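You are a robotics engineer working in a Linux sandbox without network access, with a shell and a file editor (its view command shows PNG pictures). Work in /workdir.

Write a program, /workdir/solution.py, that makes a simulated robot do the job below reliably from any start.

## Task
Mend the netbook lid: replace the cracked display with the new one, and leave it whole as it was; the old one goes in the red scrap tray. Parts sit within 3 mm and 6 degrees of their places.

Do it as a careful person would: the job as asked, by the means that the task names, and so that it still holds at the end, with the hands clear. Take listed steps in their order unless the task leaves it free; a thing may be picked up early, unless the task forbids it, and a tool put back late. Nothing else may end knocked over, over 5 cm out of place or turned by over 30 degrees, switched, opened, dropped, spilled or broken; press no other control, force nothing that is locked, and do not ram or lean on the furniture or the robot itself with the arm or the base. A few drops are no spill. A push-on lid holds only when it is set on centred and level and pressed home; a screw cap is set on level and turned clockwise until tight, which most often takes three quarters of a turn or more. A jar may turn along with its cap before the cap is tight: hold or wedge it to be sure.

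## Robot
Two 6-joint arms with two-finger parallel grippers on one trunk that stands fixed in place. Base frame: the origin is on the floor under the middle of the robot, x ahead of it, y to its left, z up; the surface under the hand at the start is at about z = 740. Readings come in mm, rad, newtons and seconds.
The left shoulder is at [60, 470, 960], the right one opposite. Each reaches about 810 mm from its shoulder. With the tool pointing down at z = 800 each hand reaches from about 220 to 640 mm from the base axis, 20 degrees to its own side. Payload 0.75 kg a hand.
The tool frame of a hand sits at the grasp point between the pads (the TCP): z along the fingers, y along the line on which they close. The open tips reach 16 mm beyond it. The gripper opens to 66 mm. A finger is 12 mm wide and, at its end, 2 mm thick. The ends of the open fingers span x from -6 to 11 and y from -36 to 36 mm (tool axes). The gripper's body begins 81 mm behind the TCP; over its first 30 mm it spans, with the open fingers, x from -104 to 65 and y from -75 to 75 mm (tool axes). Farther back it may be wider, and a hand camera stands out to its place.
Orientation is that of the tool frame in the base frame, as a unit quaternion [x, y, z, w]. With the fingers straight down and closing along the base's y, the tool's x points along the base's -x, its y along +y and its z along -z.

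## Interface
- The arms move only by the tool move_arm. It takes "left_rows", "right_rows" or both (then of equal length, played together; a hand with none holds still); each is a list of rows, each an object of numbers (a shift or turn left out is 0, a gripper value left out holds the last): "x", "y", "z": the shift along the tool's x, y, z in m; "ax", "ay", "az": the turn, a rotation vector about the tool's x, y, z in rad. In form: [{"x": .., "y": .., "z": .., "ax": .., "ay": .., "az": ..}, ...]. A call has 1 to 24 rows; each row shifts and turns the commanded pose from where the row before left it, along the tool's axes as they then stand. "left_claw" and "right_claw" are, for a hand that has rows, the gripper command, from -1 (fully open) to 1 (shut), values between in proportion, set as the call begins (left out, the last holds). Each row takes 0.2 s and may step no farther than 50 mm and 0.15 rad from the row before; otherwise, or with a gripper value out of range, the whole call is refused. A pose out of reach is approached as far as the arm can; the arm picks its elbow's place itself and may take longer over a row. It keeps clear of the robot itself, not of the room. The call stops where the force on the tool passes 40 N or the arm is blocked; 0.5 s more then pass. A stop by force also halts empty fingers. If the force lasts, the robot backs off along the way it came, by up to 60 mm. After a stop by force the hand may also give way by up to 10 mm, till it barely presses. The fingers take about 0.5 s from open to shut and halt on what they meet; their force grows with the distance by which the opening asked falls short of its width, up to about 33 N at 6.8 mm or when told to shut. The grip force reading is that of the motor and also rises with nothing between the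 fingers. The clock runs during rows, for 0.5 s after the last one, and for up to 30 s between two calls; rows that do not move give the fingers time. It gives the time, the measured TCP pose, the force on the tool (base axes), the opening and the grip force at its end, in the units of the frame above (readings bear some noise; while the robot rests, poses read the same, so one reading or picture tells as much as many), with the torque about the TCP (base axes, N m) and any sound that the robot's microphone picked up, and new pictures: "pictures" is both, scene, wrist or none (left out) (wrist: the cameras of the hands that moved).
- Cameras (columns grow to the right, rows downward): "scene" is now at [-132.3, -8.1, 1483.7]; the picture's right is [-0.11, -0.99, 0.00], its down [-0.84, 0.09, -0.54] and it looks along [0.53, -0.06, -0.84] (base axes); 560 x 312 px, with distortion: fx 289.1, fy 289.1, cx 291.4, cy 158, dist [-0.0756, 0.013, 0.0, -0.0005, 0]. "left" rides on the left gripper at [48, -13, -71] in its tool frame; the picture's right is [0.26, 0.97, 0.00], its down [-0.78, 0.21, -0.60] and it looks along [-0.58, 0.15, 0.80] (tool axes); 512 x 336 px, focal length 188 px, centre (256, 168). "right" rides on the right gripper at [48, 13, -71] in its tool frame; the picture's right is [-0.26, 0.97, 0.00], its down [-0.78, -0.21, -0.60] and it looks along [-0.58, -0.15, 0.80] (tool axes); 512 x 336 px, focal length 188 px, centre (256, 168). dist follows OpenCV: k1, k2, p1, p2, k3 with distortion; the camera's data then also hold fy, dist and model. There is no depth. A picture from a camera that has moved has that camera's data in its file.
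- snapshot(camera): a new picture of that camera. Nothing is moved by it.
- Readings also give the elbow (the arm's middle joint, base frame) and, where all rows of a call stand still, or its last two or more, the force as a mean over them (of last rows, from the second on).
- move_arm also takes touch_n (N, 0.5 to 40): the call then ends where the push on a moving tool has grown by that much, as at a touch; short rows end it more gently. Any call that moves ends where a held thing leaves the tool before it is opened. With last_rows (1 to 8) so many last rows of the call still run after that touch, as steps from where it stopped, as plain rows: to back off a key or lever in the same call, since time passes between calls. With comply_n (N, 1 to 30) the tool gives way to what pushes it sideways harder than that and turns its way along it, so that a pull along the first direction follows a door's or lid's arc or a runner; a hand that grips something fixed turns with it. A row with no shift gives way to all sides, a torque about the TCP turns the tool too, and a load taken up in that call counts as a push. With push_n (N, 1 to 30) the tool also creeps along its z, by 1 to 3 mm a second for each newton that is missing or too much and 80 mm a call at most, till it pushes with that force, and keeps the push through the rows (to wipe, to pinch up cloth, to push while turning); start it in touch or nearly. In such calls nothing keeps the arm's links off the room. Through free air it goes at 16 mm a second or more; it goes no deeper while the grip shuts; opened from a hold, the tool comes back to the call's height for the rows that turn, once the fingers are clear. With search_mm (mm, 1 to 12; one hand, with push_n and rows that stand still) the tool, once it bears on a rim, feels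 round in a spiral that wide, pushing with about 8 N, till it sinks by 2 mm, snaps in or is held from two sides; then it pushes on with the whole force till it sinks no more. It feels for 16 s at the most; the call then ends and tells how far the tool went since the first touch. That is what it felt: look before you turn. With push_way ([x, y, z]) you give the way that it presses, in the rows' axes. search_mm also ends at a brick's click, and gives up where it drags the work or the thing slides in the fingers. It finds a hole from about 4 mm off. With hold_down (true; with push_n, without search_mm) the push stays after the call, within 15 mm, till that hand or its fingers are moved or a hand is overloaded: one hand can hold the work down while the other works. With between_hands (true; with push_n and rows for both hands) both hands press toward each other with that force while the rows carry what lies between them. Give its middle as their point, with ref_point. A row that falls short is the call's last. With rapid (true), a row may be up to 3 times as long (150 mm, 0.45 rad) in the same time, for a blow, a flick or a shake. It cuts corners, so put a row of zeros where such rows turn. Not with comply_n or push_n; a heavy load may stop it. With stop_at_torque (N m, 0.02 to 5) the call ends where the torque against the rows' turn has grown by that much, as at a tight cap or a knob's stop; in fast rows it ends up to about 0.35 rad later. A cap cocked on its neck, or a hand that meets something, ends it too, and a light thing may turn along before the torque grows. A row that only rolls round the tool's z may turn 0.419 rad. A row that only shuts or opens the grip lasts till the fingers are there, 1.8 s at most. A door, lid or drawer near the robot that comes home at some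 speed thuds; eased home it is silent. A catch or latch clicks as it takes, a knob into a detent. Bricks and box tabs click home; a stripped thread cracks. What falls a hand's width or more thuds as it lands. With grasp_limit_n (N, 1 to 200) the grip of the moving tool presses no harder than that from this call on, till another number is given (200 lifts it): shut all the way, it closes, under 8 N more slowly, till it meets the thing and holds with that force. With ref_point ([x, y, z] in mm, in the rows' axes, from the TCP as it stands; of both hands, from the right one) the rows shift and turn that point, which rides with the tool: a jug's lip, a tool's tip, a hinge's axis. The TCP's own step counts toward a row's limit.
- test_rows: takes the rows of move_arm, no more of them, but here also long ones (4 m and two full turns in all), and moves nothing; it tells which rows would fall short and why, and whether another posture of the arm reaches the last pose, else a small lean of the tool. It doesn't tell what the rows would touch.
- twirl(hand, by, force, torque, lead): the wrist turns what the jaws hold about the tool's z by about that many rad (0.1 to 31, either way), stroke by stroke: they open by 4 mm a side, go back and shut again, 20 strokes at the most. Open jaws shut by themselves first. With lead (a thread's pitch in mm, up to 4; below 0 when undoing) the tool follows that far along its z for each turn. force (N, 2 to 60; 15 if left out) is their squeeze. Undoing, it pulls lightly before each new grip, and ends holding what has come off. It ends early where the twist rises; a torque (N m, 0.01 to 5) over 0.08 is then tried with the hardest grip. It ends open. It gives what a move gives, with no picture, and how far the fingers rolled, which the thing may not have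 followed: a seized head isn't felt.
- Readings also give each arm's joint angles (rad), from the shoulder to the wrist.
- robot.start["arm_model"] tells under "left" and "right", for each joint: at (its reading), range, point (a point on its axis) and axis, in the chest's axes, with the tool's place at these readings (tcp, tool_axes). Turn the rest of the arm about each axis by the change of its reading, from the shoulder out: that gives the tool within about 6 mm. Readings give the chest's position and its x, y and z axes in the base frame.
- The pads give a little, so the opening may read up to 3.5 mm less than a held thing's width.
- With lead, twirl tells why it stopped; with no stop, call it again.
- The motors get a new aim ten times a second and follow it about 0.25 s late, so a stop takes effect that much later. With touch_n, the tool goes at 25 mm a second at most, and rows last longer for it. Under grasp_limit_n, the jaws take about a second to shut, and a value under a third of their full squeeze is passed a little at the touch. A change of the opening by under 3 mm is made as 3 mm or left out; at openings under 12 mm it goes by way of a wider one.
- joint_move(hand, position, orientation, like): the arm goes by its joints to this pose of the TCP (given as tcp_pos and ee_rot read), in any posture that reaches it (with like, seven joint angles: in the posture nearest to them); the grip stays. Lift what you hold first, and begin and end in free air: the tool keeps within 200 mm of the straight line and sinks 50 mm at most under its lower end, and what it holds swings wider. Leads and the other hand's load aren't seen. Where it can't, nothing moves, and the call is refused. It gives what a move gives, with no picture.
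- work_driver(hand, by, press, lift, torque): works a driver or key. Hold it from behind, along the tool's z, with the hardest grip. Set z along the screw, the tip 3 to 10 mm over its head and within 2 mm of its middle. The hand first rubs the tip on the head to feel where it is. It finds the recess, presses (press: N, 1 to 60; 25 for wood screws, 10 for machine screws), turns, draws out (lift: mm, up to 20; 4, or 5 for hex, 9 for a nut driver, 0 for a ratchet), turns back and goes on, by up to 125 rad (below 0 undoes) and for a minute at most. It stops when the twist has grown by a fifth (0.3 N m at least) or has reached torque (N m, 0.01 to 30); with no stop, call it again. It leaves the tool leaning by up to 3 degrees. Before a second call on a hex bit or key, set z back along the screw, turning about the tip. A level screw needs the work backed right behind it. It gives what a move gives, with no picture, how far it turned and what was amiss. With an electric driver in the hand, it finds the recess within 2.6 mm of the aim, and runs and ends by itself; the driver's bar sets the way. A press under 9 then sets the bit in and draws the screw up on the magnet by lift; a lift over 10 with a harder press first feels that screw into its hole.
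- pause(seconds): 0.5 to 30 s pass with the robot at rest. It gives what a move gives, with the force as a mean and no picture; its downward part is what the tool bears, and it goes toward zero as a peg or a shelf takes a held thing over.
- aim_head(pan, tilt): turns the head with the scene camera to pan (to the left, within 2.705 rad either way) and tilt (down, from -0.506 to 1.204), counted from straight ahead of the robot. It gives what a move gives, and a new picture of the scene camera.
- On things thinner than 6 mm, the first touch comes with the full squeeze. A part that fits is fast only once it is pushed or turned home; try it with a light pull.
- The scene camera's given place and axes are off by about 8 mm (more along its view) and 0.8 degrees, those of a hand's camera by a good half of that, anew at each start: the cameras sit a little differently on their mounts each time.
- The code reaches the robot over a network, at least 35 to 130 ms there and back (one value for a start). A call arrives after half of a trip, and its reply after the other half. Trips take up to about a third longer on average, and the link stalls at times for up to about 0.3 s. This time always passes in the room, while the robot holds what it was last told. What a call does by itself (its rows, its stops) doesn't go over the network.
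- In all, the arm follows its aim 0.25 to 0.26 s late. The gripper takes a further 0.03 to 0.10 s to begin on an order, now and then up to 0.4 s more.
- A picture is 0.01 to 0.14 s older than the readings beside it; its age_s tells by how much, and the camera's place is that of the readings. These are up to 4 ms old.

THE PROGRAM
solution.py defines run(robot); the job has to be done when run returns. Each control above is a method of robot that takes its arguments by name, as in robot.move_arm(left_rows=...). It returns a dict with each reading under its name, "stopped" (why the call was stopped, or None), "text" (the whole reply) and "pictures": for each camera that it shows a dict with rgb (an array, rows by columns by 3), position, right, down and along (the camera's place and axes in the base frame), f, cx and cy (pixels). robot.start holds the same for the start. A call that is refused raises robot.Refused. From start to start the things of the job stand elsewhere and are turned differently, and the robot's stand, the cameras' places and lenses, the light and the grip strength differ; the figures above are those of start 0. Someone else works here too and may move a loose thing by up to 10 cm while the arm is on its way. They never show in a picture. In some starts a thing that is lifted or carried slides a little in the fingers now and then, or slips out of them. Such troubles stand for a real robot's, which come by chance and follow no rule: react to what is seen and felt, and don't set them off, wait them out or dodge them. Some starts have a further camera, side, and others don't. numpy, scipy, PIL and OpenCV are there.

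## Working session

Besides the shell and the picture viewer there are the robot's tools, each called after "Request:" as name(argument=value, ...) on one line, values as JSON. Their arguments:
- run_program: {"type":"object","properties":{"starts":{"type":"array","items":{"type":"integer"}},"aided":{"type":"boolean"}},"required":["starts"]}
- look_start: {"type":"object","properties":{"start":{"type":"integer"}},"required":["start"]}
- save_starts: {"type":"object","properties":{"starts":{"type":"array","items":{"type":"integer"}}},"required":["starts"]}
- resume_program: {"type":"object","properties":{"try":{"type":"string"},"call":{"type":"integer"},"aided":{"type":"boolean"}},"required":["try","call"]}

Start 0 reads:
t: 0.0
left_tcp_pos: [265.4, 117.8, 1082.5]
left_ee_rot: [0.001, 1.0, 0.009, -0.005]
left_contact_force: [0.3, -0.1, 0.4]
left_ft_torque: [-0.02, 0.06, -0.04]
left_finger_gap: 66.1
left_gripper_force: 0.0
left_joint angles: [1.042, 0.187, 0.0, 1.253, 0.002, 1.721, 1.04]
left_elbow: [118.1, 370.9, 1244.0]
right_tcp_pos: [273.0, -93.9, 1065.1]
right_ee_rot: [-0.003, 1.0, -0.009, -0.004]
right_contact_force: [0.2, -0.5, -0.1]
right_ft_torque: [0.0, -0.04, -0.01]
right_finger_gap: 66.1
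right_gripper_force: 0.0
right_joint angles: [1.054, 0.271, 0.0, 1.192, 0.0, 1.696, 1.049]
right_elbow: [127.9, -350.0, 1233.1]
chest position: [-0.0, -0.1, 960.2]
chest axes: [[1.0, 0.0, 0.0], [0.0, 1.0, 0.0], [0.0, 0.0, 1.0]]
head pan, tilt: [-0.108, 1.004]
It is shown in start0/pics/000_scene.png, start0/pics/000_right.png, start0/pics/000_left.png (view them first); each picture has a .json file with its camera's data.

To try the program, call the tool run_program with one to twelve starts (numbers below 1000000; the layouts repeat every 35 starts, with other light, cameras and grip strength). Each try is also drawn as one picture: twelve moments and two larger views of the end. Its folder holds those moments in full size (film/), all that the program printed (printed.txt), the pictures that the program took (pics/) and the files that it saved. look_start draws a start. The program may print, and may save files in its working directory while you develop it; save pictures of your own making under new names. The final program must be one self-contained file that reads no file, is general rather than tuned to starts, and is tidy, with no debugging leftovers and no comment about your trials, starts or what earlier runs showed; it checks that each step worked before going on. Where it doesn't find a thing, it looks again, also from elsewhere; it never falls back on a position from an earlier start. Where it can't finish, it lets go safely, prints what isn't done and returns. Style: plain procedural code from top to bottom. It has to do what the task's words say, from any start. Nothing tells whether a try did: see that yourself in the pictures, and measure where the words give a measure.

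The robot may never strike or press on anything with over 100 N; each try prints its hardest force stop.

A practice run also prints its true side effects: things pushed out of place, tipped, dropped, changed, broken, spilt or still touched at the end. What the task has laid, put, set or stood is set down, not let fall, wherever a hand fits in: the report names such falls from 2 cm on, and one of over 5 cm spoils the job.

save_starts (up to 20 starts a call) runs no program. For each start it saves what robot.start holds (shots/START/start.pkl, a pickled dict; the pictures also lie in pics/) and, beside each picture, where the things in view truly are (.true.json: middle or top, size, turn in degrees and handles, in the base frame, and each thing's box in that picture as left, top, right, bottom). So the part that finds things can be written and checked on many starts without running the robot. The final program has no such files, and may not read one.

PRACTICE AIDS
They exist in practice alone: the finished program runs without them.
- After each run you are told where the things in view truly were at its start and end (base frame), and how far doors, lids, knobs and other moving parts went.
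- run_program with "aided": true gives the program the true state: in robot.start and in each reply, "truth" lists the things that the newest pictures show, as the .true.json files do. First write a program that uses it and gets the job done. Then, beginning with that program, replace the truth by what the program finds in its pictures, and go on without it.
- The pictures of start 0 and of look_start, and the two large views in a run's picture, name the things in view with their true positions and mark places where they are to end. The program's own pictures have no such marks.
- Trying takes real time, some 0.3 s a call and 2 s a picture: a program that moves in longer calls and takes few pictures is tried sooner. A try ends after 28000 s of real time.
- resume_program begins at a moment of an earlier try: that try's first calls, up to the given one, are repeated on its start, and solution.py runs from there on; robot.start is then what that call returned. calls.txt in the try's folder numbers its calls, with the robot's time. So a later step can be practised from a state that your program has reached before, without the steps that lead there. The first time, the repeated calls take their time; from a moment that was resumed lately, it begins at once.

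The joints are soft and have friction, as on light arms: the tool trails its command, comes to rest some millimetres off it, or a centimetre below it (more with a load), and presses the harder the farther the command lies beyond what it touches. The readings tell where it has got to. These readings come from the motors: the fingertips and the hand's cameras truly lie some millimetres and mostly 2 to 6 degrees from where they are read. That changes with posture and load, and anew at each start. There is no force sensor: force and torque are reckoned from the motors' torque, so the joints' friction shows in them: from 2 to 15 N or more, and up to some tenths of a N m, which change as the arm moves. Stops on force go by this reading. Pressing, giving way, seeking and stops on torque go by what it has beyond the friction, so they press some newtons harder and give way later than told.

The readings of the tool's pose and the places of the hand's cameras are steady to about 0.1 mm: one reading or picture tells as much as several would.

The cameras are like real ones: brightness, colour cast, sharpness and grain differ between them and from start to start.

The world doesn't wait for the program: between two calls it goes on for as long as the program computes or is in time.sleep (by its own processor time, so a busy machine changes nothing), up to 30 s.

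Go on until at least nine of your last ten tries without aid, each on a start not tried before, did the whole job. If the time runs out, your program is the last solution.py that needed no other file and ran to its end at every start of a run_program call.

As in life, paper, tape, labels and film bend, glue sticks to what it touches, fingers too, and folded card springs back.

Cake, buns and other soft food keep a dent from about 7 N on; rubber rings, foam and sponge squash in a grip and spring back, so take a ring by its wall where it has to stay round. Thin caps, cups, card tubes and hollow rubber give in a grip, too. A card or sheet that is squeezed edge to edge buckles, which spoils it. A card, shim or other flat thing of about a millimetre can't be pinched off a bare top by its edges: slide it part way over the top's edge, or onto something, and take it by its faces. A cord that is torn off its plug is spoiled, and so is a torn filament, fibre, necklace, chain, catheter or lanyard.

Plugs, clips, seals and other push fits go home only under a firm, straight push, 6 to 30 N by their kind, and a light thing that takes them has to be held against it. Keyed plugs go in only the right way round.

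```bash
cd /workdir; ls -laR . | head -50; cat start0/pics/*.json; nproc; free -g; python3 -V
```

```text
.:
total 16
drwxr-xr-x  4 agent agent 4096 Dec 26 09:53 .
drwxr-xr-x 22 root  root  4096 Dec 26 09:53 ..
drwxr-xr-x  2 agent agent 4096 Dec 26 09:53 pics
drwxr-xr-x  3 agent agent 4096 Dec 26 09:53 start0

./pics:
total 8
drwxr-xr-x 2 agent agent 4096 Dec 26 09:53 .
drwxr-xr-x 4 agent agent 4096 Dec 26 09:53 ..

./start0:
total 12
drwxr-xr-x 3 agent agent 4096 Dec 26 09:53 .
drwxr-xr-x 4 agent agent 4096 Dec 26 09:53 ..
drwxr-xr-x 2 agent agent 4096 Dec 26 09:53 pics

./start0/pics:
total 780
drwxr-xr-x 2 agent agent   4096 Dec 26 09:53 .
drwxr-xr-x 3 agent agent   4096 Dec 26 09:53 ..
-rw-r--r-- 1 agent agent    194 Jan  1  1970 000_left.json
-rw-r--r-- 1 agent agent 252901 Jan  1  1970 000_left.png
-rw-r--r-- 1 agent agent    195 Jan  1  1970 000_right.json
-rw-r--r-- 1 agent agent 262825 Jan  1  1970 000_right.png
-rw-r--r-- 1 agent agent    271 Jan  1  1970 000_scene.json
-rw-r--r-- 1 agent agent 257064 Jan  1  1970 000_scene.png
{"position": [217.5, 104.2, 1154.4], "right": [-0.2544, 0.967, 0.0189], "down": [0.7814, 0.194, 0.5931], "along": [0.5698, 0.1657, -0.8049], "f": 188.2, "cx": 256.0, "cy": 168.0, "age_s": 0.047}{"position": [225.0, -79.7, 1137.2], "right": [0.2512, 0.9677, -0.0185], "down": [0.781, -0.1914, 0.5944], "along": [0.5717, -0.1637, -0.804], "f": 188.2, "cx": 256.0, "cy": 168.0, "age_s": 0.02}{"position": [-132.3, -8.1, 1483.7], "right": [-0.1078, -0.9942, 0.0], "down": [-0.8383, 0.0909, -0.5376], "along": [0.5345, -0.058, -0.8432], "f": 289.1, "cx": 291.4, "cy": 158.0, "fy": 289.1, "dist": [-0.0756, 0.013, 0.0, -0.0005, 0], "model": "radial", "age_s": 0.053}2
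               total        used        free      shared  buff/cache   available
Mem:               3           0           3           0           0           3
Swap:              0           0           0
Python 3.13.15
```

View /workdir/start0/pics/000_scene.png

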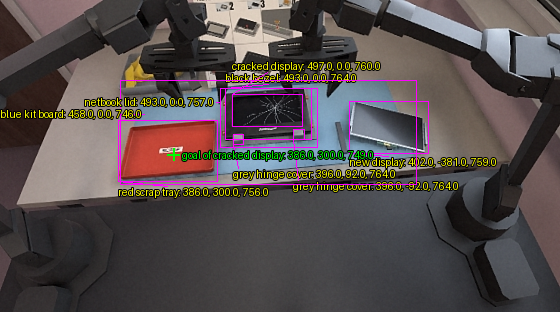

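View /workdir/start0/pics/000_right.png

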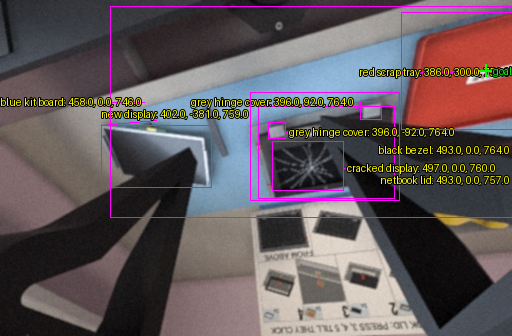

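View /workdir/start0/pics/000_left.png

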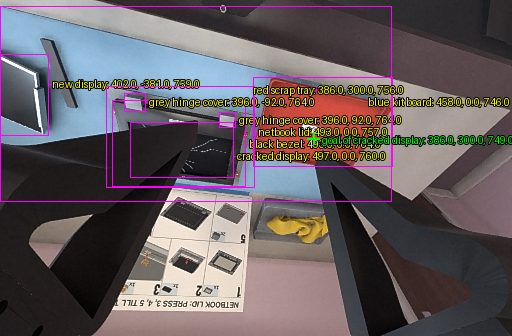

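Request:
look_start(start=0)

```text
t: 0.0
left_tcp_pos: [265.4, 117.8, 1082.5]
left_ee_rot: [0.001, 1.0, 0.009, -0.005]
left_contact_force: [0.3, -0.1, 0.4]
left_ft_torque: [-0.02, 0.06, -0.04]
left_finger_gap: 66.1
left_gripper_force: 0.0
left_joint angles: [1.042, 0.187, 0.0, 1.253, 0.002, 1.721, 1.04]
left_elbow: [118.1, 370.9, 1244.0]
right_tcp_pos: [273.0, -93.9, 1065.1]
right_ee_rot: [-0.003, 1.0, -0.009, -0.004]
right_contact_force: [0.2, -0.5, -0.1]
right_ft_torque: [0.0, -0.04, -0.01]
right_finger_gap: 66.1
right_gripper_force: 0.0
right_joint angles: [1.054, 0.271, 0.0, 1.192, 0.0, 1.696, 1.049]
right_elbow: [127.9, -350.0, 1233.1]
chest position: [-0.0, -0.1, 960.2]
chest axes: [[1.0, 0.0, 0.0], [0.0, 1.0, 0.0], [0.0, 0.0, 1.0]]
head pan, tilt: [-0.108, 1.004]
pictures: runs/001_start0/pics/000_scene.png, runs/001_start0/pics/000_right.png, runs/001_start0/pics/000_left.png
```

Request:
save_starts(starts=[0,1,2,3,4,5,6,7,8,9,10,11,12,13,14,15,16,17,18,19])

```text
shots/0: start.pkl, pics/000_scene.true.json, pics/000_right.true.json, pics/000_left.true.json
shots/1: start.pkl, pics/000_scene.true.json, pics/000_right.true.json, pics/000_left.true.json
shots/2: start.pkl, pics/000_scene.true.json, pics/000_right.true.json, pics/000_left.true.json
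shots/3: start.pkl, pics/000_scene.true.json, pics/000_right.true.json, pics/000_left.true.json, pics/000_side.true.json
shots/4: start.pkl, pics/000_scene.true.json, pics/000_right.true.json, pics/000_left.true.json, pics/000_side.true.json
shots/5: start.pkl, pics/000_scene.true.json, pics/000_right.true.json, pics/000_left.true.json, pics/000_side.true.json
shots/6: start.pkl, pics/000_scene.true.json, pics/000_right.true.json, pics/000_left.true.json, pics/000_side.true.json
shots/7: start.pkl, pics/000_scene.true.json, pics/000_right.true.json, pics/000_left.true.json, pics/000_side.true.json
shots/8: start.pkl, pics/000_scene.true.json, pics/000_right.true.json, pics/000_left.true.json, pics/000_side.true.json
shots/9: start.pkl, pics/000_scene.true.json, pics/000_right.true.json, pics/000_left.true.json
shots/10: start.pkl, pics/000_scene.true.json, pics/000_right.true.json, pics/000_left.true.json, pics/000_side.true.json
shots/11: start.pkl, pics/000_scene.true.json, pics/000_right.true.json, pics/000_left.true.json
shots/12: start.pkl, pics/000_scene.true.json, pics/000_right.true.json, pics/000_left.true.json, pics/000_side.true.json
shots/13: start.pkl, pics/000_scene.true.json, pics/000_right.true.json, pics/000_left.true.json, pics/000_side.true.json
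shots/14: start.pkl, pics/000_scene.true.json, pics/000_right.true.json, pics/000_left.true.json, pics/000_side.true.json
shots/15: start.pkl, pics/000_scene.true.json, pics/000_right.true.json, pics/000_left.true.json
shots/16: start.pkl, pics/000_scene.true.json, pics/000_right.true.json, pics/000_left.true.json
shots/17: start.pkl, pics/000_scene.true.json, pics/000_right.true.json, pics/000_left.true.json, pics/000_side.true.json
shots/18: start.pkl, pics/000_scene.true.json, pics/000_right.true.json, pics/000_left.true.json
shots/19: start.pkl, pics/000_scene.true.json, pics/000_right.true.json, pics/000_left.true.json, pics/000_side.true.json
```

```bash
cd /workdir; ls shots/3 shots/3/pics runs/001_start0/*; cat shots/0/pics/000_scene.true.json; echo; python3 -c "
import pickle
d=pickle.load(open('shots/3/start.pkl','rb'))
for k,v in d.items():
    if k=='pictures':
        for c,p in v.items():
            print(c,{a:(b if a!='rgb' else b.shape) for a,b in p.items()})
    else: print(k,repr(v))
"; pip list 2>/dev/null
```

```text
runs/001_start0/pics:
000_left.json
000_left.png
000_right.json
000_right.png
000_scene.json
000_scene.png

shots/3:
pics
start.pkl

shots/3/pics:
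000_left.json
000_left.png
000_left.true.json
000_right.json
000_right.png
000_right.true.json
000_scene.json
000_scene.png
000_scene.true.json
000_side.json
000_side.png
000_side.true.json
{"time_s": 0.0, "things": [{"name": "new display", "centre": [402.0, -381.0, 759.0], "size": [247.0, 150.0, 13.0], "yaw": -109.0, "tilt": 5, "foot_top_z": [739.0, 778.0], "handles": [[444.0, -269.0, 771.0], [366.0, -496.0, 751.0]], "box": [349, 101, 428, 153]}, {"name": "black bezel", "centre": [493.0, 0.0, 764.0], "size": [266.0, 186.0, 10.0], "yaw": -90.0, "tilt": 0, "foot_top_z": [759.0, 770.0], "handles": [[503.0, 123.0, 765.0], [503.0, -122.0, 765.0]], "box": [225, 88, 311, 139]}, {"name": "grey hinge cover", "centre": [396.0, 92.0, 764.0], "size": [30.0, 24.0, 17.0], "yaw": -90.0, "tilt": 0, "foot_top_z": [755.0, 772.0], "box": [233, 134, 243, 144]}, {"name": "grey hinge cover", "centre": [396.0, -92.0, 764.0], "size": [30.0, 24.0, 17.0], "yaw": -90.0, "tilt": 0, "foot_top_z": [755.0, 772.0], "box": [293, 129, 304, 139]}, {"name": "cracked display", "centre": [497.0, 0.0, 760.0], "size": [247.0, 150.0, 13.0], "yaw": -90.0, "tilt": 0, "foot_top_z": [754.0, 767.0], "handles": [[500.0, 120.0, 763.0], [500.0, -121.0, 763.0]], "box": [232, 94, 302, 126]}, {"name": "lid scrap", "top": [386.0, 300.0, 749.0], "size": [266.0, 176.0], "yaw": -90.0}, {"name": "blue kit board", "centre": [458.0, 0.0, 746.0], "size": [880.0, 340.0, 13.0], "yaw": -90.0, "tilt": 0, "foot_top_z": [740.0, 753.0], "box": [120, 80, 416, 184]}, {"name": "netbook lid", "centre": [493.0, 0.0, 757.0], "size": [296.0, 226.0, 24.0], "yaw": -90.0, "tilt": 0, "foot_top_z": [745.0, 769.0], "box": [220, 88, 317, 147]}, {"name": "red scrap tray", "centre": [386.0, 300.0, 756.0], "size": [272.0, 182.0, 22.0], "yaw": -90.0, "tilt":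 0, "foot_top_z": [745.0, 767.0], "box": [118, 120, 217, 181]}]}
stopped None
text 't: 0.0\nleft_tcp_pos: [328.9, 129.7, 1008.0]\nleft_ee_rot: [0.002, 1.0, 0.009, -0.007]\nleft_contact_force: [-0.5, -0.8, -0.4]\nleft_ft_torque: [0.01, 0.03, -0.01]\nleft_finger_gap: 66.0\nleft_gripper_force: 0.1\nleft_joint angles: [0.902, 0.276, 0.0, 1.377, 0.0, 1.511, 0.897]\nleft_elbow: [145.9, 361.1, 1231.8]\nright_tcp_pos: [332.9, -116.6, 1039.8]\nright_ee_rot: [-0.003, 1.0, -0.009, -0.008]\nright_contact_force: [-0.2, -0.4, 0.0]\nright_ft_torque: [-0.01, -0.01, 0.01]\nright_finger_gap: 66.0\nright_gripper_force: 0.0\nright_joint angles: [0.913, 0.323, 0.0, 1.203, 0.002, 1.641, 0.906]\nright_elbow: [153.1, -350.0, 1225.8]\nchest position: [0.1, -0.1, 959.9]\nchest axes: [[1.0, 0.0, 0.0], [0.0, 1.0, 0.0], [0.0, 0.0, 1.0]]'
t 0.0
left_tcp_pos [328.9, 129.7, 1008.0]
left_ee_rot [0.002, 1.0, 0.009, -0.007]
left_contact_force [-0.5, -0.8, -0.4]
left_ft_torque [0.01, 0.03, -0.01]
left_finger_gap 66.0
left_gripper_force 0.1
left_joint angles [0.902, 0.276, 0.0, 1.377, 0.0, 1.511, 0.897]
left_elbow [145.9, 361.1, 1231.8]
right_tcp_pos [332.9, -116.6, 1039.8]
right_ee_rot [-0.003, 1.0, -0.009, -0.008]
right_contact_force [-0.2, -0.4, 0.0]
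right_ft_torque [-0.01, -0.01, 0.01]
right_finger_gap 66.0
right_gripper_force 0.0
right_joint angles [0.913, 0.323, 0.0, 1.203, 0.002, 1.641, 0.906]
right_elbow [153.1, -350.0, 1225.8]
chest position [0.1, -0.1, 959.9]
chest axes [[1.0, 0.0, 0.0], [0.0, 1.0, 0.0], [0.0, 0.0, 1.0]]
scene {'position': array([ 859.2, -161. , 2297. ]), 'right': array([0.3916, 0.9201, 0.    ]), 'down': array([ 0.7398, -0.3148, -0.5946]), 'along': array([-0.5471,  0.2328, -0.804 ]), 'f': 217.8, 'cx': 291.4, 'cy': 158.0, 'fy': 217.7, 'dist': array([-0.0756,  0.013 ,  0.    , -0.0005,  0.    ]), 'model': 'radial', 'age_s': 0.065, 'rgb': (312, 560, 3)}
right {'position': array([ 285.8, -102. , 1111.7]), 'right': array([ 0.25  ,  0.9681, -0.0212]), 'down': array([ 0.7859, -0.19  ,  0.5884]), 'along': array([ 0.5656, -0.1637, -0.8083]), 'f': 188.2, 'cx': 256.0, 'cy': 168.0, 'age_s': 0.098, 'rgb': (336, 512, 3)}
left {'position': array([ 281.7,  116.3, 1079.4]), 'right': array([-0.253 ,  0.9672,  0.0199]), 'down': array([0.7844, 0.193 , 0.5894]), 'along': array([ 0.5663,  0.1647, -0.8075]), 'f': 188.2, 'cx': 256.0, 'cy': 168.0, 'age_s': 0.081, 'rgb': (336, 512, 3)}
side {'position': array([-1359.3,  -591.3,  2298.3]), 'right': array([ 0.7915, -0.6112,  0.    ]), 'down': array([-0.417 , -0.54  , -0.7311]), 'along': array([ 0.4469,  0.5787, -0.6823]), 'f': 300.1, 'cx': 284.0, 'cy': 160.0, 'age_s': 0.101, 'rgb': (320, 568, 3)}
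arm_model {'left': {'at': [0.90164, 0.27663, 0.0, 1.37654, 0.00017, 1.51111, 0.89762], 'range': [[-3.05433, 3.05433], [-1.81514, 1.22173], [0.0, 0.0], [0.03491, 3.10669], [-3.05433, 3.05433], [-1.8326, 2.19911], [-3.05433, 3.05433]], 'point': [[60.0, 470.0, -48.1], [60.0, 470.0, 0.0], [60.0, 470.0, 0.0], [146.3, 360.8, 272.3], [270.0, 204.5, 255.9], [331.8, 126.3, 247.7], [330.3, 128.2, 142.9]], 'axis': [[0.0, 0.0, -1.0], [0.7844, 0.6203, 0.0], [0.0, 0.0, 0.0], [0.7844, 0.6203, 0.0], [-0.6182, 0.7817, 0.0823], [0.7844, 0.6203, -0.0002], [0.0142, -0.0177, 0.9997]], 'slides': [False, False, False, False, False, False, False], 'tcp': [329.0, 129.8, 48.0], 'tool_axes': [[-0.9999, 0.0032, 0.0135], [0.0035, 0.9998, 0.0177], [-0.0134, 0.0177, -0.9998]]}, 'right': {'at': [0.91263, 0.32271, 0.0, 1.20236, 0.00175, 1.63974, 0.9067], 'range': [[-3.05433, 3.05433], [-1.81514, 1.22173], [0.0, 0.0], [0.03491, 3.10669], [-3.05433, 3.05433], [-1.8326, 2.19911], [-3.05433, 3.05433]], 'point': [[60.0, -470.0, -48.0], [60.0, -470.0, 0.0], [60.0, -470.0, 0.0], [152.7, -350.1, 265.6], [274.9, -192.0, 274.8], [336.0, -113.0, 279.4], [334.4, -114.8, 174.6]], 'axis': [[0.0, 0.0, 1.0], [-0.7911, 0.6116, 0.0], [0.0, 0.0, 0.0], [-0.7911, 0.6116, 0.0], [0.611, 0.7903, 0.0458], [-0.7912, 0.6116, 0.0018], [-0.0156, -0.0173, -0.9997]], 'slides': [False, False, False, False, False, False, False], 'tcp': [333.0, -116.4, 79.7], 'tool_axes': [[-0.9999, -0.0052, 0.0149], [-0.0055, 0.9998, -0.0172], [-0.0148, -0.0173, -0.9997]]}}
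```

```bash
cd /workdir; mkdir -p work; python3 -c "
import pickle, numpy as np, cv2, json
ims=[]
for s in range(20):
    d=pickle.load(open(f'shots/{s}/start.pkl','rb'))
    p=d['pictures']['scene']
    im=p['rgb'].copy()
    print(s, im.shape, p['position'], p['along'], p['f'], d.get('head pan, tilt'), d['left_tcp_pos'], d['right_tcp_pos'])
    im=cv2.resize(im,(560,312))
    cv2.putText(im,str(s),(5,20),0,0.7,(255,255,0),2)
    ims.append(im)
for k in range(2):
  rows=[np.hstack(ims[k*9+i*3:k*9+i*3+3]) for i in range(3)]
  cv2.imwrite(f'work/m{k}.png',np.vstack(rows)[:,:,::-1])
for s in range(20):
    t=json.load(open(f'shots/{s}/pics/000_scene.true.json'))
    print(s)
    for th in t['things']: print('   ',th['name'],th.get('centre',th.get('top')),th['size'],th['yaw'],th.get('tilt'),th.get('foot_top_z'))
" > work/o.txt; head -140 work/o.txt
```

```text
0 (312, 560, 3) [-132.3   -8.1 1483.7] [ 0.5345 -0.058  -0.8432] 289.1 [-0.108, 1.004] [265.4, 117.8, 1082.5] [273.0, -93.9, 1065.1]
1 (312, 560, 3) [-137.7  -13.8 1479.3] [ 0.4772 -0.0951 -0.8736] 294.9 [-0.197, 1.063] [387.8, 155.3, 977.4] [369.9, -192.1, 977.6]
2 (312, 560, 3) [-141.    28.  1480.4] [ 0.4591  0.1948 -0.8668] 268.6 [0.401, 1.049] [358.4, 215.5, 1056.6] [344.7, -71.7, 1003.6]
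3 (312, 560, 3) [ 859.2 -161.  2297. ] [-0.5471  0.2328 -0.804 ] 217.8 None [328.9, 129.7, 1008.0] [332.9, -116.6, 1039.8]
4 (312, 560, 3) [-126.7   16.7 1491.8] [ 0.6092  0.1265 -0.7829] 221.1 [0.204, 0.899] [388.8, 235.9, 1050.0] [275.7, -87.4, 1080.0]
5 (312, 560, 3) [-124.3  -24.8 1497.8] [ 0.6475 -0.1945 -0.7368] 219.9 [-0.291, 0.829] [329.3, 128.2, 1046.3] [388.8, -218.5, 973.7]
6 (312, 560, 3) [ 835.2 -662.9 1454.5] [-0.4864  0.6817 -0.5465] 262.3 None [387.4, 154.2, 952.8] [260.4, -127.3, 1069.8]
7 (312, 560, 3) [-127.   -22.  1492.9] [ 0.6092 -0.1669 -0.7752] 282.1 [-0.267, 0.887] [336.5, 108.8, 991.5] [344.2, -238.0, 1078.4]
8 (312, 560, 3) [-1492.1  -593.2  2129.2] [ 0.4825  0.6299 -0.6087] 305.9 None [331.5, 122.9, 1039.2] [273.2, -94.0, 1058.0]
9 (312, 560, 3) [-136.9  -28.9 1484.5] [ 0.5049 -0.2083 -0.8377] 232.3 [-0.391, 0.993] [343.1, 82.8, 1008.0] [380.2, -263.6, 1013.0]
10 (312, 560, 3) [-129.    4. 1487.] [ 0.573   0.0293 -0.819 ] 242.0 [0.051, 0.96] [405.5, 319.9, 1077.6] [348.4, -51.0, 1032.7]
11 (312, 560, 3) [-120.   -10.4 1499.9] [ 0.688  -0.0826 -0.721 ] 226.6 [-0.119, 0.805] [332.3, 121.4, 1018.9] [370.2, -193.0, 1001.6]
12 (312, 560, 3) [-1649.3  -509.8  2084.6] [ 0.5591  0.6074 -0.5643] 294.0 None [326.1, 137.1, 1027.3] [314.2, -162.2, 1029.9]
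13 (312, 560, 3) [-123.3    4.9 1494.3] [ 0.6431  0.0378 -0.7648] 262.3 [0.059, 0.871] [387.2, 155.3, 977.7] [330.2, -124.1, 1015.4]
14 (312, 560, 3) [-1576.9  -423.   2267.5] [ 0.4974  0.5682 -0.6555] 303.9 None [273.8, 94.9, 1058.3] [369.7, -193.1, 975.2]
15 (312, 560, 3) [-129.6   -3.8 1486.3] [ 0.5651 -0.0275 -0.8246] 267.8 [-0.049, 0.969] [350.8, 33.5, 951.6] [355.9, -357.6, 1055.1]
16 (312, 560, 3) [-121.2   10.7 1498.1] [ 0.6727  0.0839 -0.7352] 228.4 [0.124, 0.826] [315.7, 159.9, 1078.5] [333.6, -114.2, 1049.3]
17 (312, 560, 3) [-131.7   16.8 1485.9] [ 0.5482  0.1224 -0.8274] 232.2 [0.22, 0.974] [273.6, 95.4, 1060.8] [264.9, -115.6, 1062.4]
18 (312, 560, 3) [-128.1   -2.8 1488. ] [ 0.5835 -0.0207 -0.8119] 283.4 [-0.035, 0.948] [381.9, 234.8, 1033.6] [281.1, -66.1, 1032.9]
19 (312, 560, 3) [-118.8  -10.6 1501.8] [ 0.7032 -0.0846 -0.7059] 276.7 [-0.12, 0.784] [340.4, 96.1, 989.5] [345.8, -233.7, 986.7]
0
    new display [402.0, -381.0, 759.0] [247.0, 150.0, 13.0] -109.0 5 [739.0, 778.0]
    black bezel [493.0, 0.0, 764.0] [266.0, 186.0, 10.0] -90.0 0 [759.0, 770.0]
    grey hinge cover [396.0, 92.0, 764.0] [30.0, 24.0, 17.0] -90.0 0 [755.0, 772.0]
    grey hinge cover [396.0, -92.0, 764.0] [30.0, 24.0, 17.0] -90.0 0 [755.0, 772.0]
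    cracked display [497.0, 0.0, 760.0] [247.0, 150.0, 13.0] -90.0 0 [754.0, 767.0]
    lid scrap [386.0, 300.0, 749.0] [266.0, 176.0] -90.0 None None
    blue kit board [458.0, 0.0, 746.0] [880.0, 340.0, 13.0] -90.0 0 [740.0, 753.0]
    netbook lid [493.0, 0.0, 757.0] [296.0, 226.0, 24.0] -90.0 0 [745.0, 769.0]
    red scrap tray [386.0, 300.0, 756.0] [272.0, 182.0, 22.0] -90.0 0 [745.0, 767.0]
1
    new display [370.0, -339.0, 759.0] [247.0, 150.0, 13.0] 93.0 0 [753.0, 766.0]
    black bezel [493.0, 0.0, 764.0] [266.0, 186.0, 10.0] -90.0 0 [759.0, 770.0]
    grey hinge cover [396.0, 92.0, 764.0] [30.0, 24.0, 17.0] -90.0 0 [755.0, 772.0]
    grey hinge cover [396.0, -92.0, 764.0] [30.0, 24.0, 17.0] -90.0 0 [755.0, 772.0]
    cracked display [497.0, 0.0, 760.0] [247.0, 150.0, 13.0] -90.0 0 [754.0, 767.0]
    lid scrap [386.0, 300.0, 749.0] [266.0, 176.0] -90.0 None None
    red scrap tray [386.0, 300.0, 756.0] [272.0, 182.0, 22.0] -90.0 0 [745.0, 767.0]
    blue kit board [458.0, 0.0, 746.0] [880.0, 340.0, 13.0] -90.0 0 [740.0, 753.0]
    netbook lid [493.0, 0.0, 757.0] [296.0, 226.0, 24.0] -90.0 0 [745.0, 769.0]
    lid leaflet [749.0, 1.0, 873.0] [420.0, 193.0, 265.0] -91.0 0 [740.0, 1005.0]
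2
    new display [415.0, -220.0, 757.0] [247.0, 150.0, 13.0] 178.0 4 [745.0, 769.0]
    black bezel [493.0, 100.0, 764.0] [266.0, 186.0, 10.0] -90.0 0 [759.0, 770.0]
    grey hinge cover [396.0, 192.0, 764.0] [30.0, 24.0, 17.0] -90.0 0 [755.0, 772.0]
    grey hinge cover [396.0, 8.0, 764.0] [30.0, 24.0, 17.0] -90.0 0 [755.0, 772.0]
    cracked display [497.0, 100.0, 760.0] [247.0, 150.0, 13.0] -90.0 0 [754.0, 767.0]
    lid scrap [386.0, 400.0, 749.0] [266.0, 176.0] -90.0 None None
    blue kit board [458.0, 100.0, 746.0] [880.0, 340.0, 13.0] -90.0 0 [740.0, 753.0]
    netbook lid [493.0, 100.0, 757.0] [296.0, 226.0, 24.0] -90.0 0 [745.0, 769.0]
    red scrap tray [386.0, 400.0, 756.0] [272.0, 182.0, 22.0] -90.0 0 [745.0, 767.0]
3
    new display [397.0, -380.0, 759.0] [247.0, 150.0, 13.0] -88.0 6 [740.0, 778.0]
    black bezel [493.0, 0.0, 764.0] [266.0, 186.0, 10.0] -90.0 0 [759.0, 770.0]
    grey hinge cover [396.0, 92.0, 764.0] [30.0, 24.0, 17.0] -90.0 0 [755.0, 772.0]
    grey hinge cover [396.0, -92.0, 764.0] [30.0, 24.0, 17.0] -90.0 0 [755.0, 772.0]
    cracked display [497.0, 0.0, 760.0] [247.0, 150.0, 13.0] -90.0 0 [754.0, 767.0]
    lid scrap [386.0, 300.0, 749.0] [266.0, 176.0] -90.0 None None
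    red scrap tray [386.0, 300.0, 756.0] [272.0, 182.0, 22.0] -90.0 0 [745.0, 767.0]
    blue kit board [458.0, 0.0, 746.0] [880.0, 340.0, 13.0] -90.0 0 [740.0, 753.0]
    netbook lid [493.0, 0.0, 757.0] [296.0, 226.0, 24.0] -90.0 0 [745.0, 769.0]
4
    new display [432.0, -273.0, 759.0] [247.0, 150.0, 13.0] 92.0 0 [753.0, 766.0]
    black bezel [493.0, 50.0, 764.0] [266.0, 186.0, 10.0] -90.0 0 [759.0, 770.0]
    grey hinge cover [396.0, 142.0, 764.0] [30.0, 24.0, 17.0] -90.0 0 [755.0, 772.0]
    grey hinge cover [396.0, -42.0, 764.0] [30.0, 24.0, 17.0] -90.0 0 [755.0, 772.0]
    cracked display [497.0, 50.0, 760.0] [247.0, 150.0, 13.0] -90.0 0 [754.0, 767.0]
    lid scrap [386.0, 350.0, 749.0] [266.0, 176.0] -90.0 None None
    red scrap tray [386.0, 350.0, 756.0] [272.0, 182.0, 22.0] -90.0 0 [745.0, 767.0]
    netbook lid [493.0, 50.0, 757.0] [296.0, 226.0, 24.0] -90.0 0 [745.0, 769.0]
    blue kit board [458.0, 50.0, 746.0] [880.0, 340.0, 13.0] -90.0 0 [740.0, 753.0]
5
    new display [415.0, -338.0, 759.0] [247.0, 150.0, 13.0] 125.0 0 [753.0, 766.0]
    black bezel [493.0, 0.0, 764.0] [266.0, 186.0, 10.0] -90.0 0 [759.0, 770.0]
    grey hinge cover [396.0, 92.0, 764.0] [30.0, 24.0, 17.0] -90.0 0 [755.0, 772.0]
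    grey hinge cover [396.0, -92.0, 764.0] [30.0, 24.0, 17.0] -90.0 0 [755.0, 772.0]
    cracked display [497.0, 0.0, 760.0] [247.0, 150.0, 13.0] -90.0 0 [754.0, 767.0]
    lid scrap [386.0, 300.0, 749.0] [266.0, 176.0] -90.0 None None
    blue kit board [458.0, 0.0, 746.0] [880.0, 340.0, 13.0] -90.0 0 [740.0, 753.0]
    netbook lid [493.0, 0.0, 757.0] [296.0, 226.0, 24.0] -90.0 0 [745.0, 769.0]
    red scrap tray [386.0, 300.0, 756.0] [272.0, 182.0, 22.0] -90.0 0 [745.0, 767.0]
    lid leaflet [750.0, -3.0, 873.0] [420.0, 193.0, 265.0] -90.0 0 [740.0, 1005.0]
6
    new display [444.0, -254.0, 758.0] [247.0, 150.0, 13.0] 178.0 5 [745.0, 771.0]
    black bezel [493.0, 0.0, 764.0] [266.0, 186.0, 10.0] -90.0 0 [759.0, 770.0]
    grey hinge cover [396.0, 92.0, 764.0] [30.0, 24.0, 17.0] -90.0 0 [755.0, 772.0]
    grey hinge cover [396.0, -92.0, 764.0] [30.0, 24.0, 17.0] -90.0 0 [755.0, 772.0]
    cracked display [497.0, 0.0, 760.0] [247.0, 150.0, 13.0] -90.0 0 [754.0, 767.0]
    lid scrap [386.0, 300.0, 749.0] [266.0, 176.0] -90.0 None None
    red scrap tray [386.0, 300.0, 756.0] [272.0, 182.0, 22.0] -90.0 0 [745.0, 767.0]
    blue kit board [458.0, 0.0, 746.0] [880.0, 340.0, 13.0] -90.0 0 [740.0, 753.0]
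    netbook lid [493.0, 0.0, 757.0] [296.0, 226.0, 24.0] -90.0 0 [745.0, 769.0]
    lid leaflet [748.0, 8.0, 873.0] [420.0, 193.0, 265.0] -88.0 0 [740.0, 1005.0]
7
    new display [422.0, -369.0, 759.0] [247.0, 150.0, 13.0] -152.0 0 [753.0, 766.0]
    black bezel [493.0, -50.0, 764.0] [266.0, 186.0, 10.0] -90.0 0 [759.0, 770.0]
    grey hinge cover [396.0, 42.0, 764.0] [30.0, 24.0, 17.0] -90.0 0 [755.0, 772.0]
    grey hinge cover [396.0, -142.0, 764.0] [30.0, 24.0, 17.0] -90.0 0 [755.0, 772.0]
    cracked display [497.0, -50.0, 760.0] [247.0, 150.0, 13.0] -90.0 0 [754.0, 767.0]
    lid scrap [386.0, 250.0, 749.0] [266.0, 176.0] -90.0 None None
    red scrap tray [386.0, 250.0, 756.0] [272.0, 182.0, 22.0] -90.0 0 [745.0, 767.0]
    blue kit board [458.0, -50.0, 746.0] [880.0, 340.0, 13.0] -90.0 0 [740.0, 753.0]
    netbook lid [493.0, -50.0, 757.0] [296.0, 226.0, 24.0] -90.0 0 [745.0, 769.0]
8
    new display [424.0, -319.0, 759.0] [247.0, 150.0, 13.0] -88.0 0 [753.0, 766.0]
    black bezel [493.0, 0.0, 764.0] [266.0, 186.0, 10.0] -90.0 0 [759.0, 770.0]
    grey hinge cover [396.0, 92.0, 764.0] [30.0, 24.0, 17.0] -90.0 0 [755.0, 772.0]
    grey hinge cover [396.0, -92.0, 764.0] [30.0, 24.0, 17.0] -90.0 0 [755.0, 772.0]
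    cracked display [497.0, 0.0, 760.0] [247.0, 150.0, 13.0] -90.0 0 [754.0, 767.0]
    lid scrap [386.0, 300.0, 749.0] [266.0, 176.0] -90.0 None None
    red scrap tray [386.0, 300.0, 756.0] [272.0, 182.0, 22.0] -90.0 0 [745.0, 767.0]
    blue kit board [458.0, 0.0, 746.0] [880.0, 340.0, 13.0] -90.0 0 [740.0, 753.0]
    netbook lid [493.0, 0.0, 757.0] [296.0, 226.0, 24.0] -90.0 0 [745.0, 769.0]
9
    new display [439.0, -439.0, 759.0] [247.0, 150.0, 13.0] 138.0 0 [753.0, 766.0]
    black bezel [493.0, -100.0, 764.0] [266.0, 186.0, 10.0] -90.0 0 [759.0, 770.0]
    grey hinge cover [396.0, -8.0, 764.0] [30.0, 24.0, 17.0] -90.0 0 [755.0, 772.0]
    grey hinge cover [396.0, -192.0, 764.0] [30.0, 24.0, 17.0] -90.0 0 [755.0, 772.0]
    cracked display [497.0, -100.0, 760.0] [247.0, 150.0, 13.0] -90.0 0 [754.0, 767.0]
    lid scrap [386.0, 200.0, 749.0] [266.0, 176.0] -90.0 None None
    red scrap tray [386.0, 200.0, 756.0] [272.0, 182.0, 22.0] -90.0 0 [745.0, 767.0]
    blue kit board [458.0, -100.0, 746.0] [880.0, 340.0, 13.0] -90.0 0 [740.0, 753.0]
    netbook lid [493.0, -100.0, 757.0] [296.0, 226.0, 24.0] -90.0 0 [745.0, 769.0]
    lid leaflet [750.0, -106.0, 873.0] [420.0, 193.0, 265.0] -88.0 0 [740.0, 1005.0]
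10
    new display [399.0, -214.0, 757.0] [247.0, 150.0, 13.0] 178.0 4 [745.0, 768.0]
    black bezel [493.0, 100.0, 764.0] [266.0, 186.0, 10.0] -90.0 0 [759.0, 770.0]
    grey hinge cover [396.0, 192.0, 764.0] [30.0, 24.0, 17.0] -90.0 0 [755.0, 772.0]
    grey hinge cover [396.0, 8.0, 764.0] [30.0, 24.0, 17.0] -90.0 0 [755.0, 772.0]
    cracked display [497.0, 100.0, 760.0] [247.0, 150.0, 13.0] -90.0 0 [754.0, 767.0]
    lid scrap [386.0, 400.0, 749.0] [266.0, 176.0] -90.0 None None
    red scrap tray [386.0, 400.0, 756.0] [272.0, 182.0, 22.0] -90.0 0 [745.0, 767.0]
    blue kit board [458.0, 100.0, 746.0] [880.0, 340.0, 13.0] -90.0 0 [740.0, 753.0]
    netbook lid [493.0, 100.0, 757.0] [296.0, 226.0, 24.0] -90.0 0 [745.0, 769.0]
11
    new display [419.0, -305.0, 759.0] [247.0, 150.0, 13.0] 132.0 0 [753.0, 766.0]
    black bezel [493.0, 0.0, 764.0] [266.0, 186.0, 10.0] -90.0 0 [759.0, 770.0]
    grey hinge cover [396.0, 92.0, 764.0] [30.0, 24.0, 17.0] -90.0 0 [755.0, 772.0]
    grey hinge cover [396.0, -92.0, 764.0] [30.0, 24.0, 17.0] -90.0 0 [755.0, 772.0]
    cracked display [497.0, 0.0, 760.0] [247.0, 150.0, 13.0] -90.0 0 [754.0, 767.0]
```

View /workdir/work/m0.png

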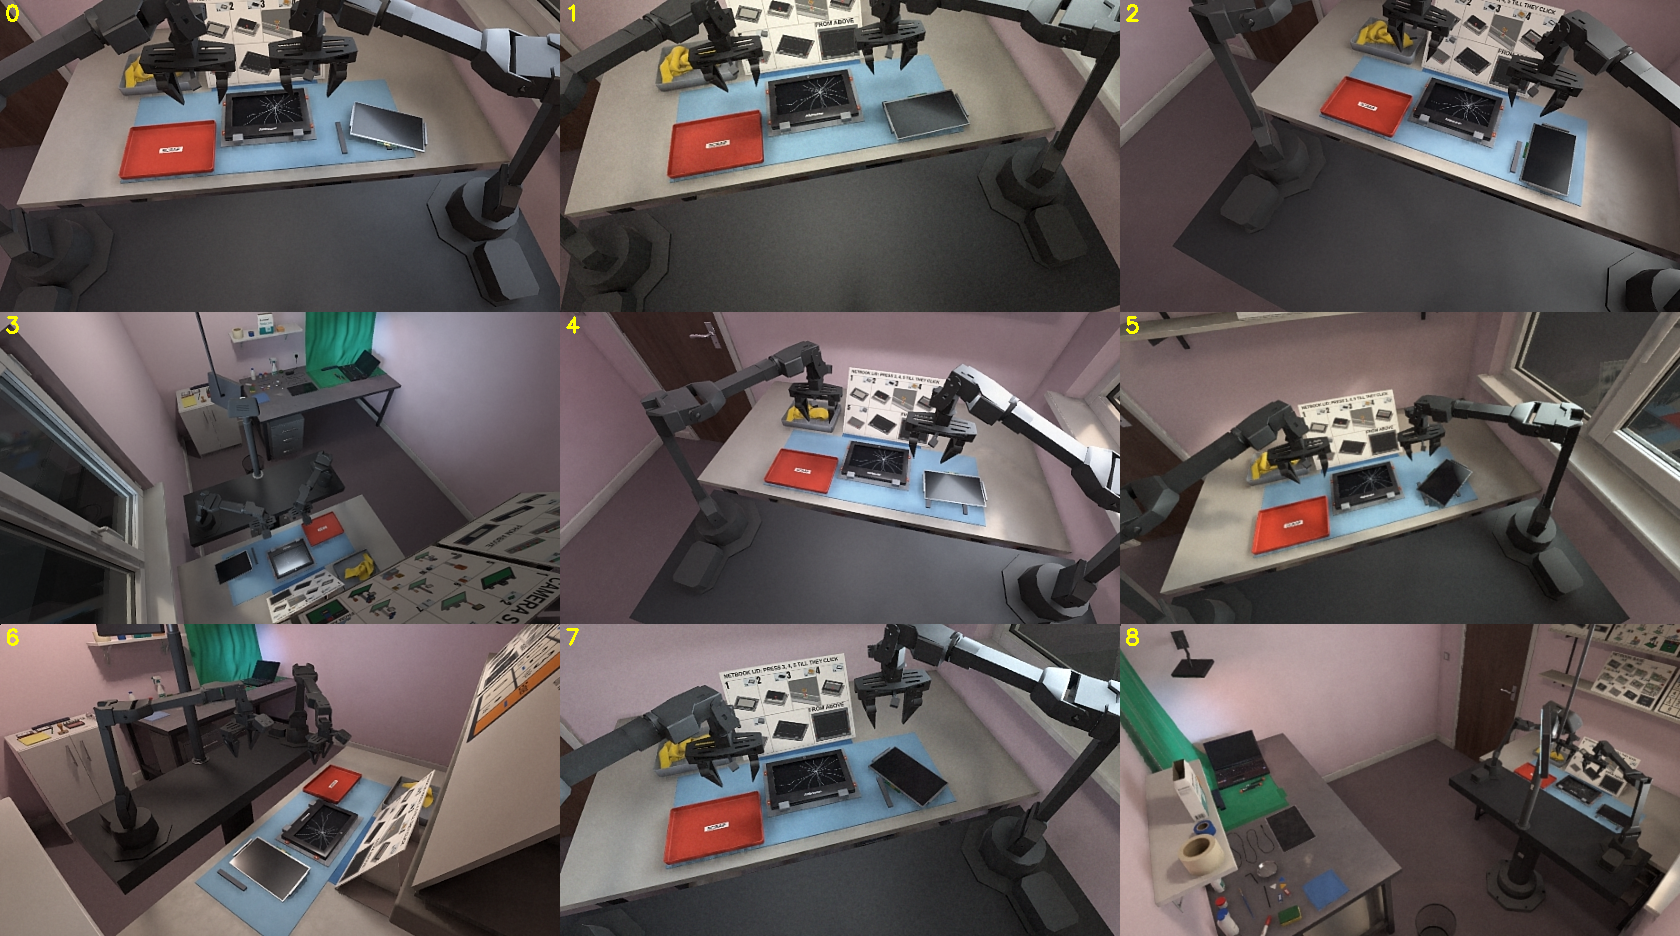

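Request:
save_starts(starts=[20,21,22,23,24,25,26,27,28,29,30,31,32,33,34])

```text
shots/20: start.pkl, pics/000_scene.true.json, pics/000_right.true.json, pics/000_left.true.json, pics/000_side.true.json
shots/21: start.pkl, pics/000_scene.true.json, pics/000_right.true.json, pics/000_left.true.json
shots/22: start.pkl, pics/000_scene.true.json, pics/000_right.true.json, pics/000_left.true.json, pics/000_side.true.json
shots/23: start.pkl, pics/000_scene.true.json, pics/000_right.true.json, pics/000_left.true.json, pics/000_side.true.json
shots/24: start.pkl, pics/000_scene.true.json, pics/000_right.true.json, pics/000_left.true.json
shots/25: start.pkl, pics/000_scene.true.json, pics/000_right.true.json, pics/000_left.true.json, pics/000_side.true.json
shots/26: start.pkl, pics/000_scene.true.json, pics/000_right.true.json, pics/000_left.true.json, pics/000_side.true.json
shots/27: start.pkl, pics/000_scene.true.json, pics/000_right.true.json, pics/000_left.true.json
shots/28: start.pkl, pics/000_scene.true.json, pics/000_right.true.json, pics/000_left.true.json
shots/29: start.pkl, pics/000_scene.true.json, pics/000_right.true.json, pics/000_left.true.json, pics/000_side.true.json
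shots/30: start.pkl, pics/000_scene.true.json, pics/000_right.true.json, pics/000_left.true.json, pics/000_side.true.json
shots/31: start.pkl, pics/000_scene.true.json, pics/000_right.true.json, pics/000_left.true.json
shots/32: start.pkl, pics/000_scene.true.json, pics/000_right.true.json, pics/000_left.true.json, pics/000_side.true.json
shots/33: start.pkl, pics/000_scene.true.json, pics/000_right.true.json, pics/000_left.true.json, pics/000_side.true.json
shots/34: start.pkl, pics/000_scene.true.json, pics/000_right.true.json, pics/000_left.true.json, pics/000_side.true.json
```

```bash
cd /workdir; python3 -c "
import pickle, numpy as np, cv2, json, glob
for s in range(35):
    d=pickle.load(open(f'shots/{s}/start.pkl','rb'))
    T={}
    for f in glob.glob(f'shots/{s}/pics/*.true.json'):
        for th in json.load(open(f))['things']: T[th['name']]=th
    n=T.get('new display',{}); l=T.get('netbook lid',{}); r=T.get('red scrap tray',{})
    print(s,'new',n.get('centre'),n.get('yaw'),n.get('tilt'),n.get('foot_top_z'),'lid',l.get('centre'),l.get('yaw'),'tray',r.get('centre'), 'head' if 'head pan, tilt' in d else '', list(d['pictures']), set(T)-{'new display','netbook lid','red scrap tray','black bezel','grey hinge cover','cracked display','lid scrap','blue kit board','lid leaflet'})
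"; python3 -c "
import cv2,scipy,PIL,numpy; print(cv2.__version__,scipy.__version__,PIL.__version__,numpy.__version__)
import importlib
for m in ['matplotlib','sklearn','torch','mujoco','numba']:
    try: importlib.import_module(m); print(m,'ok')
    except Exception as e: print(m,'no')
"; which gcc g++ cc
```

```text
0 new [402.0, -381.0, 759.0] -109.0 5 [739.0, 778.0] lid [493.0, 0.0, 757.0] -90.0 tray [386.0, 300.0, 756.0] head ['scene', 'right', 'left'] set()
1 new [370.0, -339.0, 759.0] 93.0 0 [753.0, 766.0] lid [493.0, 0.0, 757.0] -90.0 tray [386.0, 300.0, 756.0] head ['scene', 'right', 'left'] set()
2 new [415.0, -220.0, 757.0] 178.0 4 [745.0, 769.0] lid [493.0, 100.0, 757.0] -90.0 tray [386.0, 400.0, 756.0] head ['scene', 'right', 'left'] set()
3 new [397.0, -380.0, 759.0] -88.0 6 [740.0, 778.0] lid [493.0, 0.0, 757.0] -90.0 tray [386.0, 300.0, 756.0]  ['scene', 'right', 'left', 'side'] set()
4 new [432.0, -273.0, 759.0] 92.0 0 [753.0, 766.0] lid [493.0, 50.0, 757.0] -90.0 tray [386.0, 350.0, 756.0] head ['scene', 'right', 'left', 'side'] set()
5 new [415.0, -338.0, 759.0] 125.0 0 [753.0, 766.0] lid [493.0, 0.0, 757.0] -90.0 tray [386.0, 300.0, 756.0] head ['scene', 'right', 'left', 'side'] set()
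6 new [444.0, -254.0, 758.0] 178.0 5 [745.0, 771.0] lid [493.0, 0.0, 757.0] -90.0 tray [386.0, 300.0, 756.0]  ['scene', 'right', 'left', 'side'] set()
7 new [422.0, -369.0, 759.0] -152.0 0 [753.0, 766.0] lid [493.0, -50.0, 757.0] -90.0 tray [386.0, 250.0, 756.0] head ['scene', 'right', 'left', 'side'] set()
8 new [424.0, -319.0, 759.0] -88.0 0 [753.0, 766.0] lid [493.0, 0.0, 757.0] -90.0 tray [386.0, 300.0, 756.0]  ['scene', 'right', 'left', 'side'] set()
9 new [439.0, -439.0, 759.0] 138.0 0 [753.0, 766.0] lid [493.0, -100.0, 757.0] -90.0 tray [386.0, 200.0, 756.0] head ['scene', 'right', 'left'] set()
10 new [399.0, -214.0, 757.0] 178.0 4 [745.0, 768.0] lid [493.0, 100.0, 757.0] -90.0 tray [386.0, 400.0, 756.0] head ['scene', 'right', 'left', 'side'] set()
11 new [419.0, -305.0, 759.0] 132.0 0 [753.0, 766.0] lid [493.0, 0.0, 757.0] -90.0 tray [386.0, 300.0, 756.0] head ['scene', 'right', 'left'] set()
12 new [474.0, -310.0, 758.0] -112.0 3 [745.0, 770.0] lid [493.0, 0.0, 757.0] -90.0 tray [386.0, 300.0, 756.0]  ['scene', 'right', 'left', 'side'] set()
13 new [400.0, -343.0, 759.0] 125.0 0 [753.0, 766.0] lid [493.0, 0.0, 757.0] -90.0 tray [386.0, 300.0, 756.0] head ['scene', 'right', 'left', 'side'] set()
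14 new [404.0, -356.0, 759.0] 92.0 0 [753.0, 766.0] lid [493.0, 0.0, 757.0] -90.0 tray [386.0, 300.0, 756.0]  ['scene', 'right', 'left', 'side'] set()
15 new [423.0, -437.0, 759.0] -179.0 0 [753.0, 766.0] lid [543.0, -150.0, 757.0] -90.0 tray [436.0, 150.0, 756.0] head ['scene', 'right', 'left'] set()
16 new [443.0, -356.0, 759.0] -85.0 5 [745.0, 774.0] lid [493.0, 0.0, 757.0] -90.0 tray [386.0, 300.0, 756.0] head ['scene', 'right', 'left'] set()
17 new [436.0, -305.0, 759.0] 77.0 0 [753.0, 766.0] lid [493.0, 0.0, 757.0] -90.0 tray [386.0, 300.0, 756.0] head ['scene', 'right', 'left', 'side'] set()
18 new [412.0, -274.0, 759.0] 144.0 0 [753.0, 766.0] lid [493.0, 50.0, 757.0] -90.0 tray [386.0, 350.0, 756.0] head ['scene', 'right', 'left'] set()
19 new [396.0, -399.0, 759.0] -110.0 0 [753.0, 766.0] lid [493.0, -50.0, 757.0] -90.0 tray [386.0, 250.0, 756.0] head ['scene', 'right', 'left', 'side'] set()
20 new [470.0, -307.0, 758.0] -121.0 3 [745.0, 771.0] lid [493.0, 0.0, 757.0] -90.0 tray [386.0, 300.0, 756.0] head ['scene', 'right', 'left', 'side'] set()
21 new [400.0, -317.0, 759.0] -95.0 0 [753.0, 766.0] lid [493.0, 0.0, 757.0] -90.0 tray [386.0, 300.0, 756.0] head ['scene', 'right', 'left'] set()
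22 new [378.0, -372.0, 757.0] 179.0 4 [745.0, 769.0] lid [493.0, -50.0, 757.0] -90.0 tray [386.0, 250.0, 756.0]  ['scene', 'right', 'left', 'side'] set()
23 new [426.0, -272.0, 757.0] 166.0 3 [745.0, 770.0] lid [493.0, 0.0, 757.0] -90.0 tray [386.0, 300.0, 756.0] head ['scene', 'right', 'left', 'side'] set()
24 new [448.0, -357.0, 759.0] -120.0 3 [745.0, 773.0] lid [493.0, 0.0, 757.0] -90.0 tray [386.0, 300.0, 756.0] head ['scene', 'right', 'left'] set()
25 new [339.0, -401.0, 759.0] 85.0 0 [753.0, 766.0] lid [493.0, -50.0, 757.0] -90.0 tray [386.0, 250.0, 756.0] head ['scene', 'right', 'left', 'side'] set()
26 new [411.0, -322.0, 759.0] 148.0 0 [753.0, 766.0] lid [493.0, 0.0, 757.0] -90.0 tray [386.0, 300.0, 756.0] head ['scene', 'right', 'left', 'side'] set()
27 new [424.0, -319.0, 759.0] 106.0 0 [753.0, 766.0] lid [493.0, 0.0, 757.0] -90.0 tray [386.0, 300.0, 756.0] head ['scene', 'right', 'left'] set()
28 new [436.0, -326.0, 759.0] 101.0 0 [753.0, 766.0] lid [493.0, 0.0, 757.0] -90.0 tray [386.0, 300.0, 756.0] head ['scene', 'right', 'left'] set()
29 new [409.0, -331.0, 759.0] 12.0 0 [753.0, 766.0] lid [493.0, -50.0, 757.0] -90.0 tray [386.0, 250.0, 756.0]  ['scene', 'right', 'left', 'side'] set()
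30 new [477.0, -249.0, 758.0] -173.0 3 [745.0, 771.0] lid [493.0, 50.0, 757.0] -90.0 tray [386.0, 350.0, 756.0] head ['scene', 'right', 'left', 'side'] set()
31 new [423.0, -475.0, 759.0] -4.0 0 [753.0, 766.0] lid [493.0, -100.0, 757.0] -90.0 tray [386.0, 200.0, 756.0] head ['scene', 'right', 'left'] set()
32 new [414.0, -349.0, 759.0] 82.0 0 [753.0, 766.0] lid [493.0, 0.0, 757.0] -90.0 tray [386.0, 300.0, 756.0] head ['scene', 'right', 'left', 'side'] set()
33 new [405.0, -394.0, 757.0] -28.0 5 [739.0, 776.0] lid [493.0, 0.0, 757.0] -90.0 tray [386.0, 300.0, 756.0] head ['scene', 'right', 'left', 'side'] set()
34 new [476.0, -242.0, 758.0] -152.0 3 [745.0, 771.0] lid [493.0, 50.0, 757.0] -90.0 tray [386.0, 350.0, 756.0]  ['scene', 'right', 'left', 'side'] set()
4.12.0 1.16.1 12.3.0 2.3.5
matplotlib no
sklearn no
torch no
mujoco ok
numba nowhich: no gcc in (/usr/local/sbin:/usr/local/bin:/usr/sbin:/usr/bin:/sbin:/bin)
which: no g++ in (/usr/local/sbin:/usr/local/bin:/usr/sbin:/usr/bin:/sbin:/bin)
which: no cc in (/usr/local/sbin:/usr/local/bin:/usr/sbin:/usr/bin:/sbin:/bin)
```

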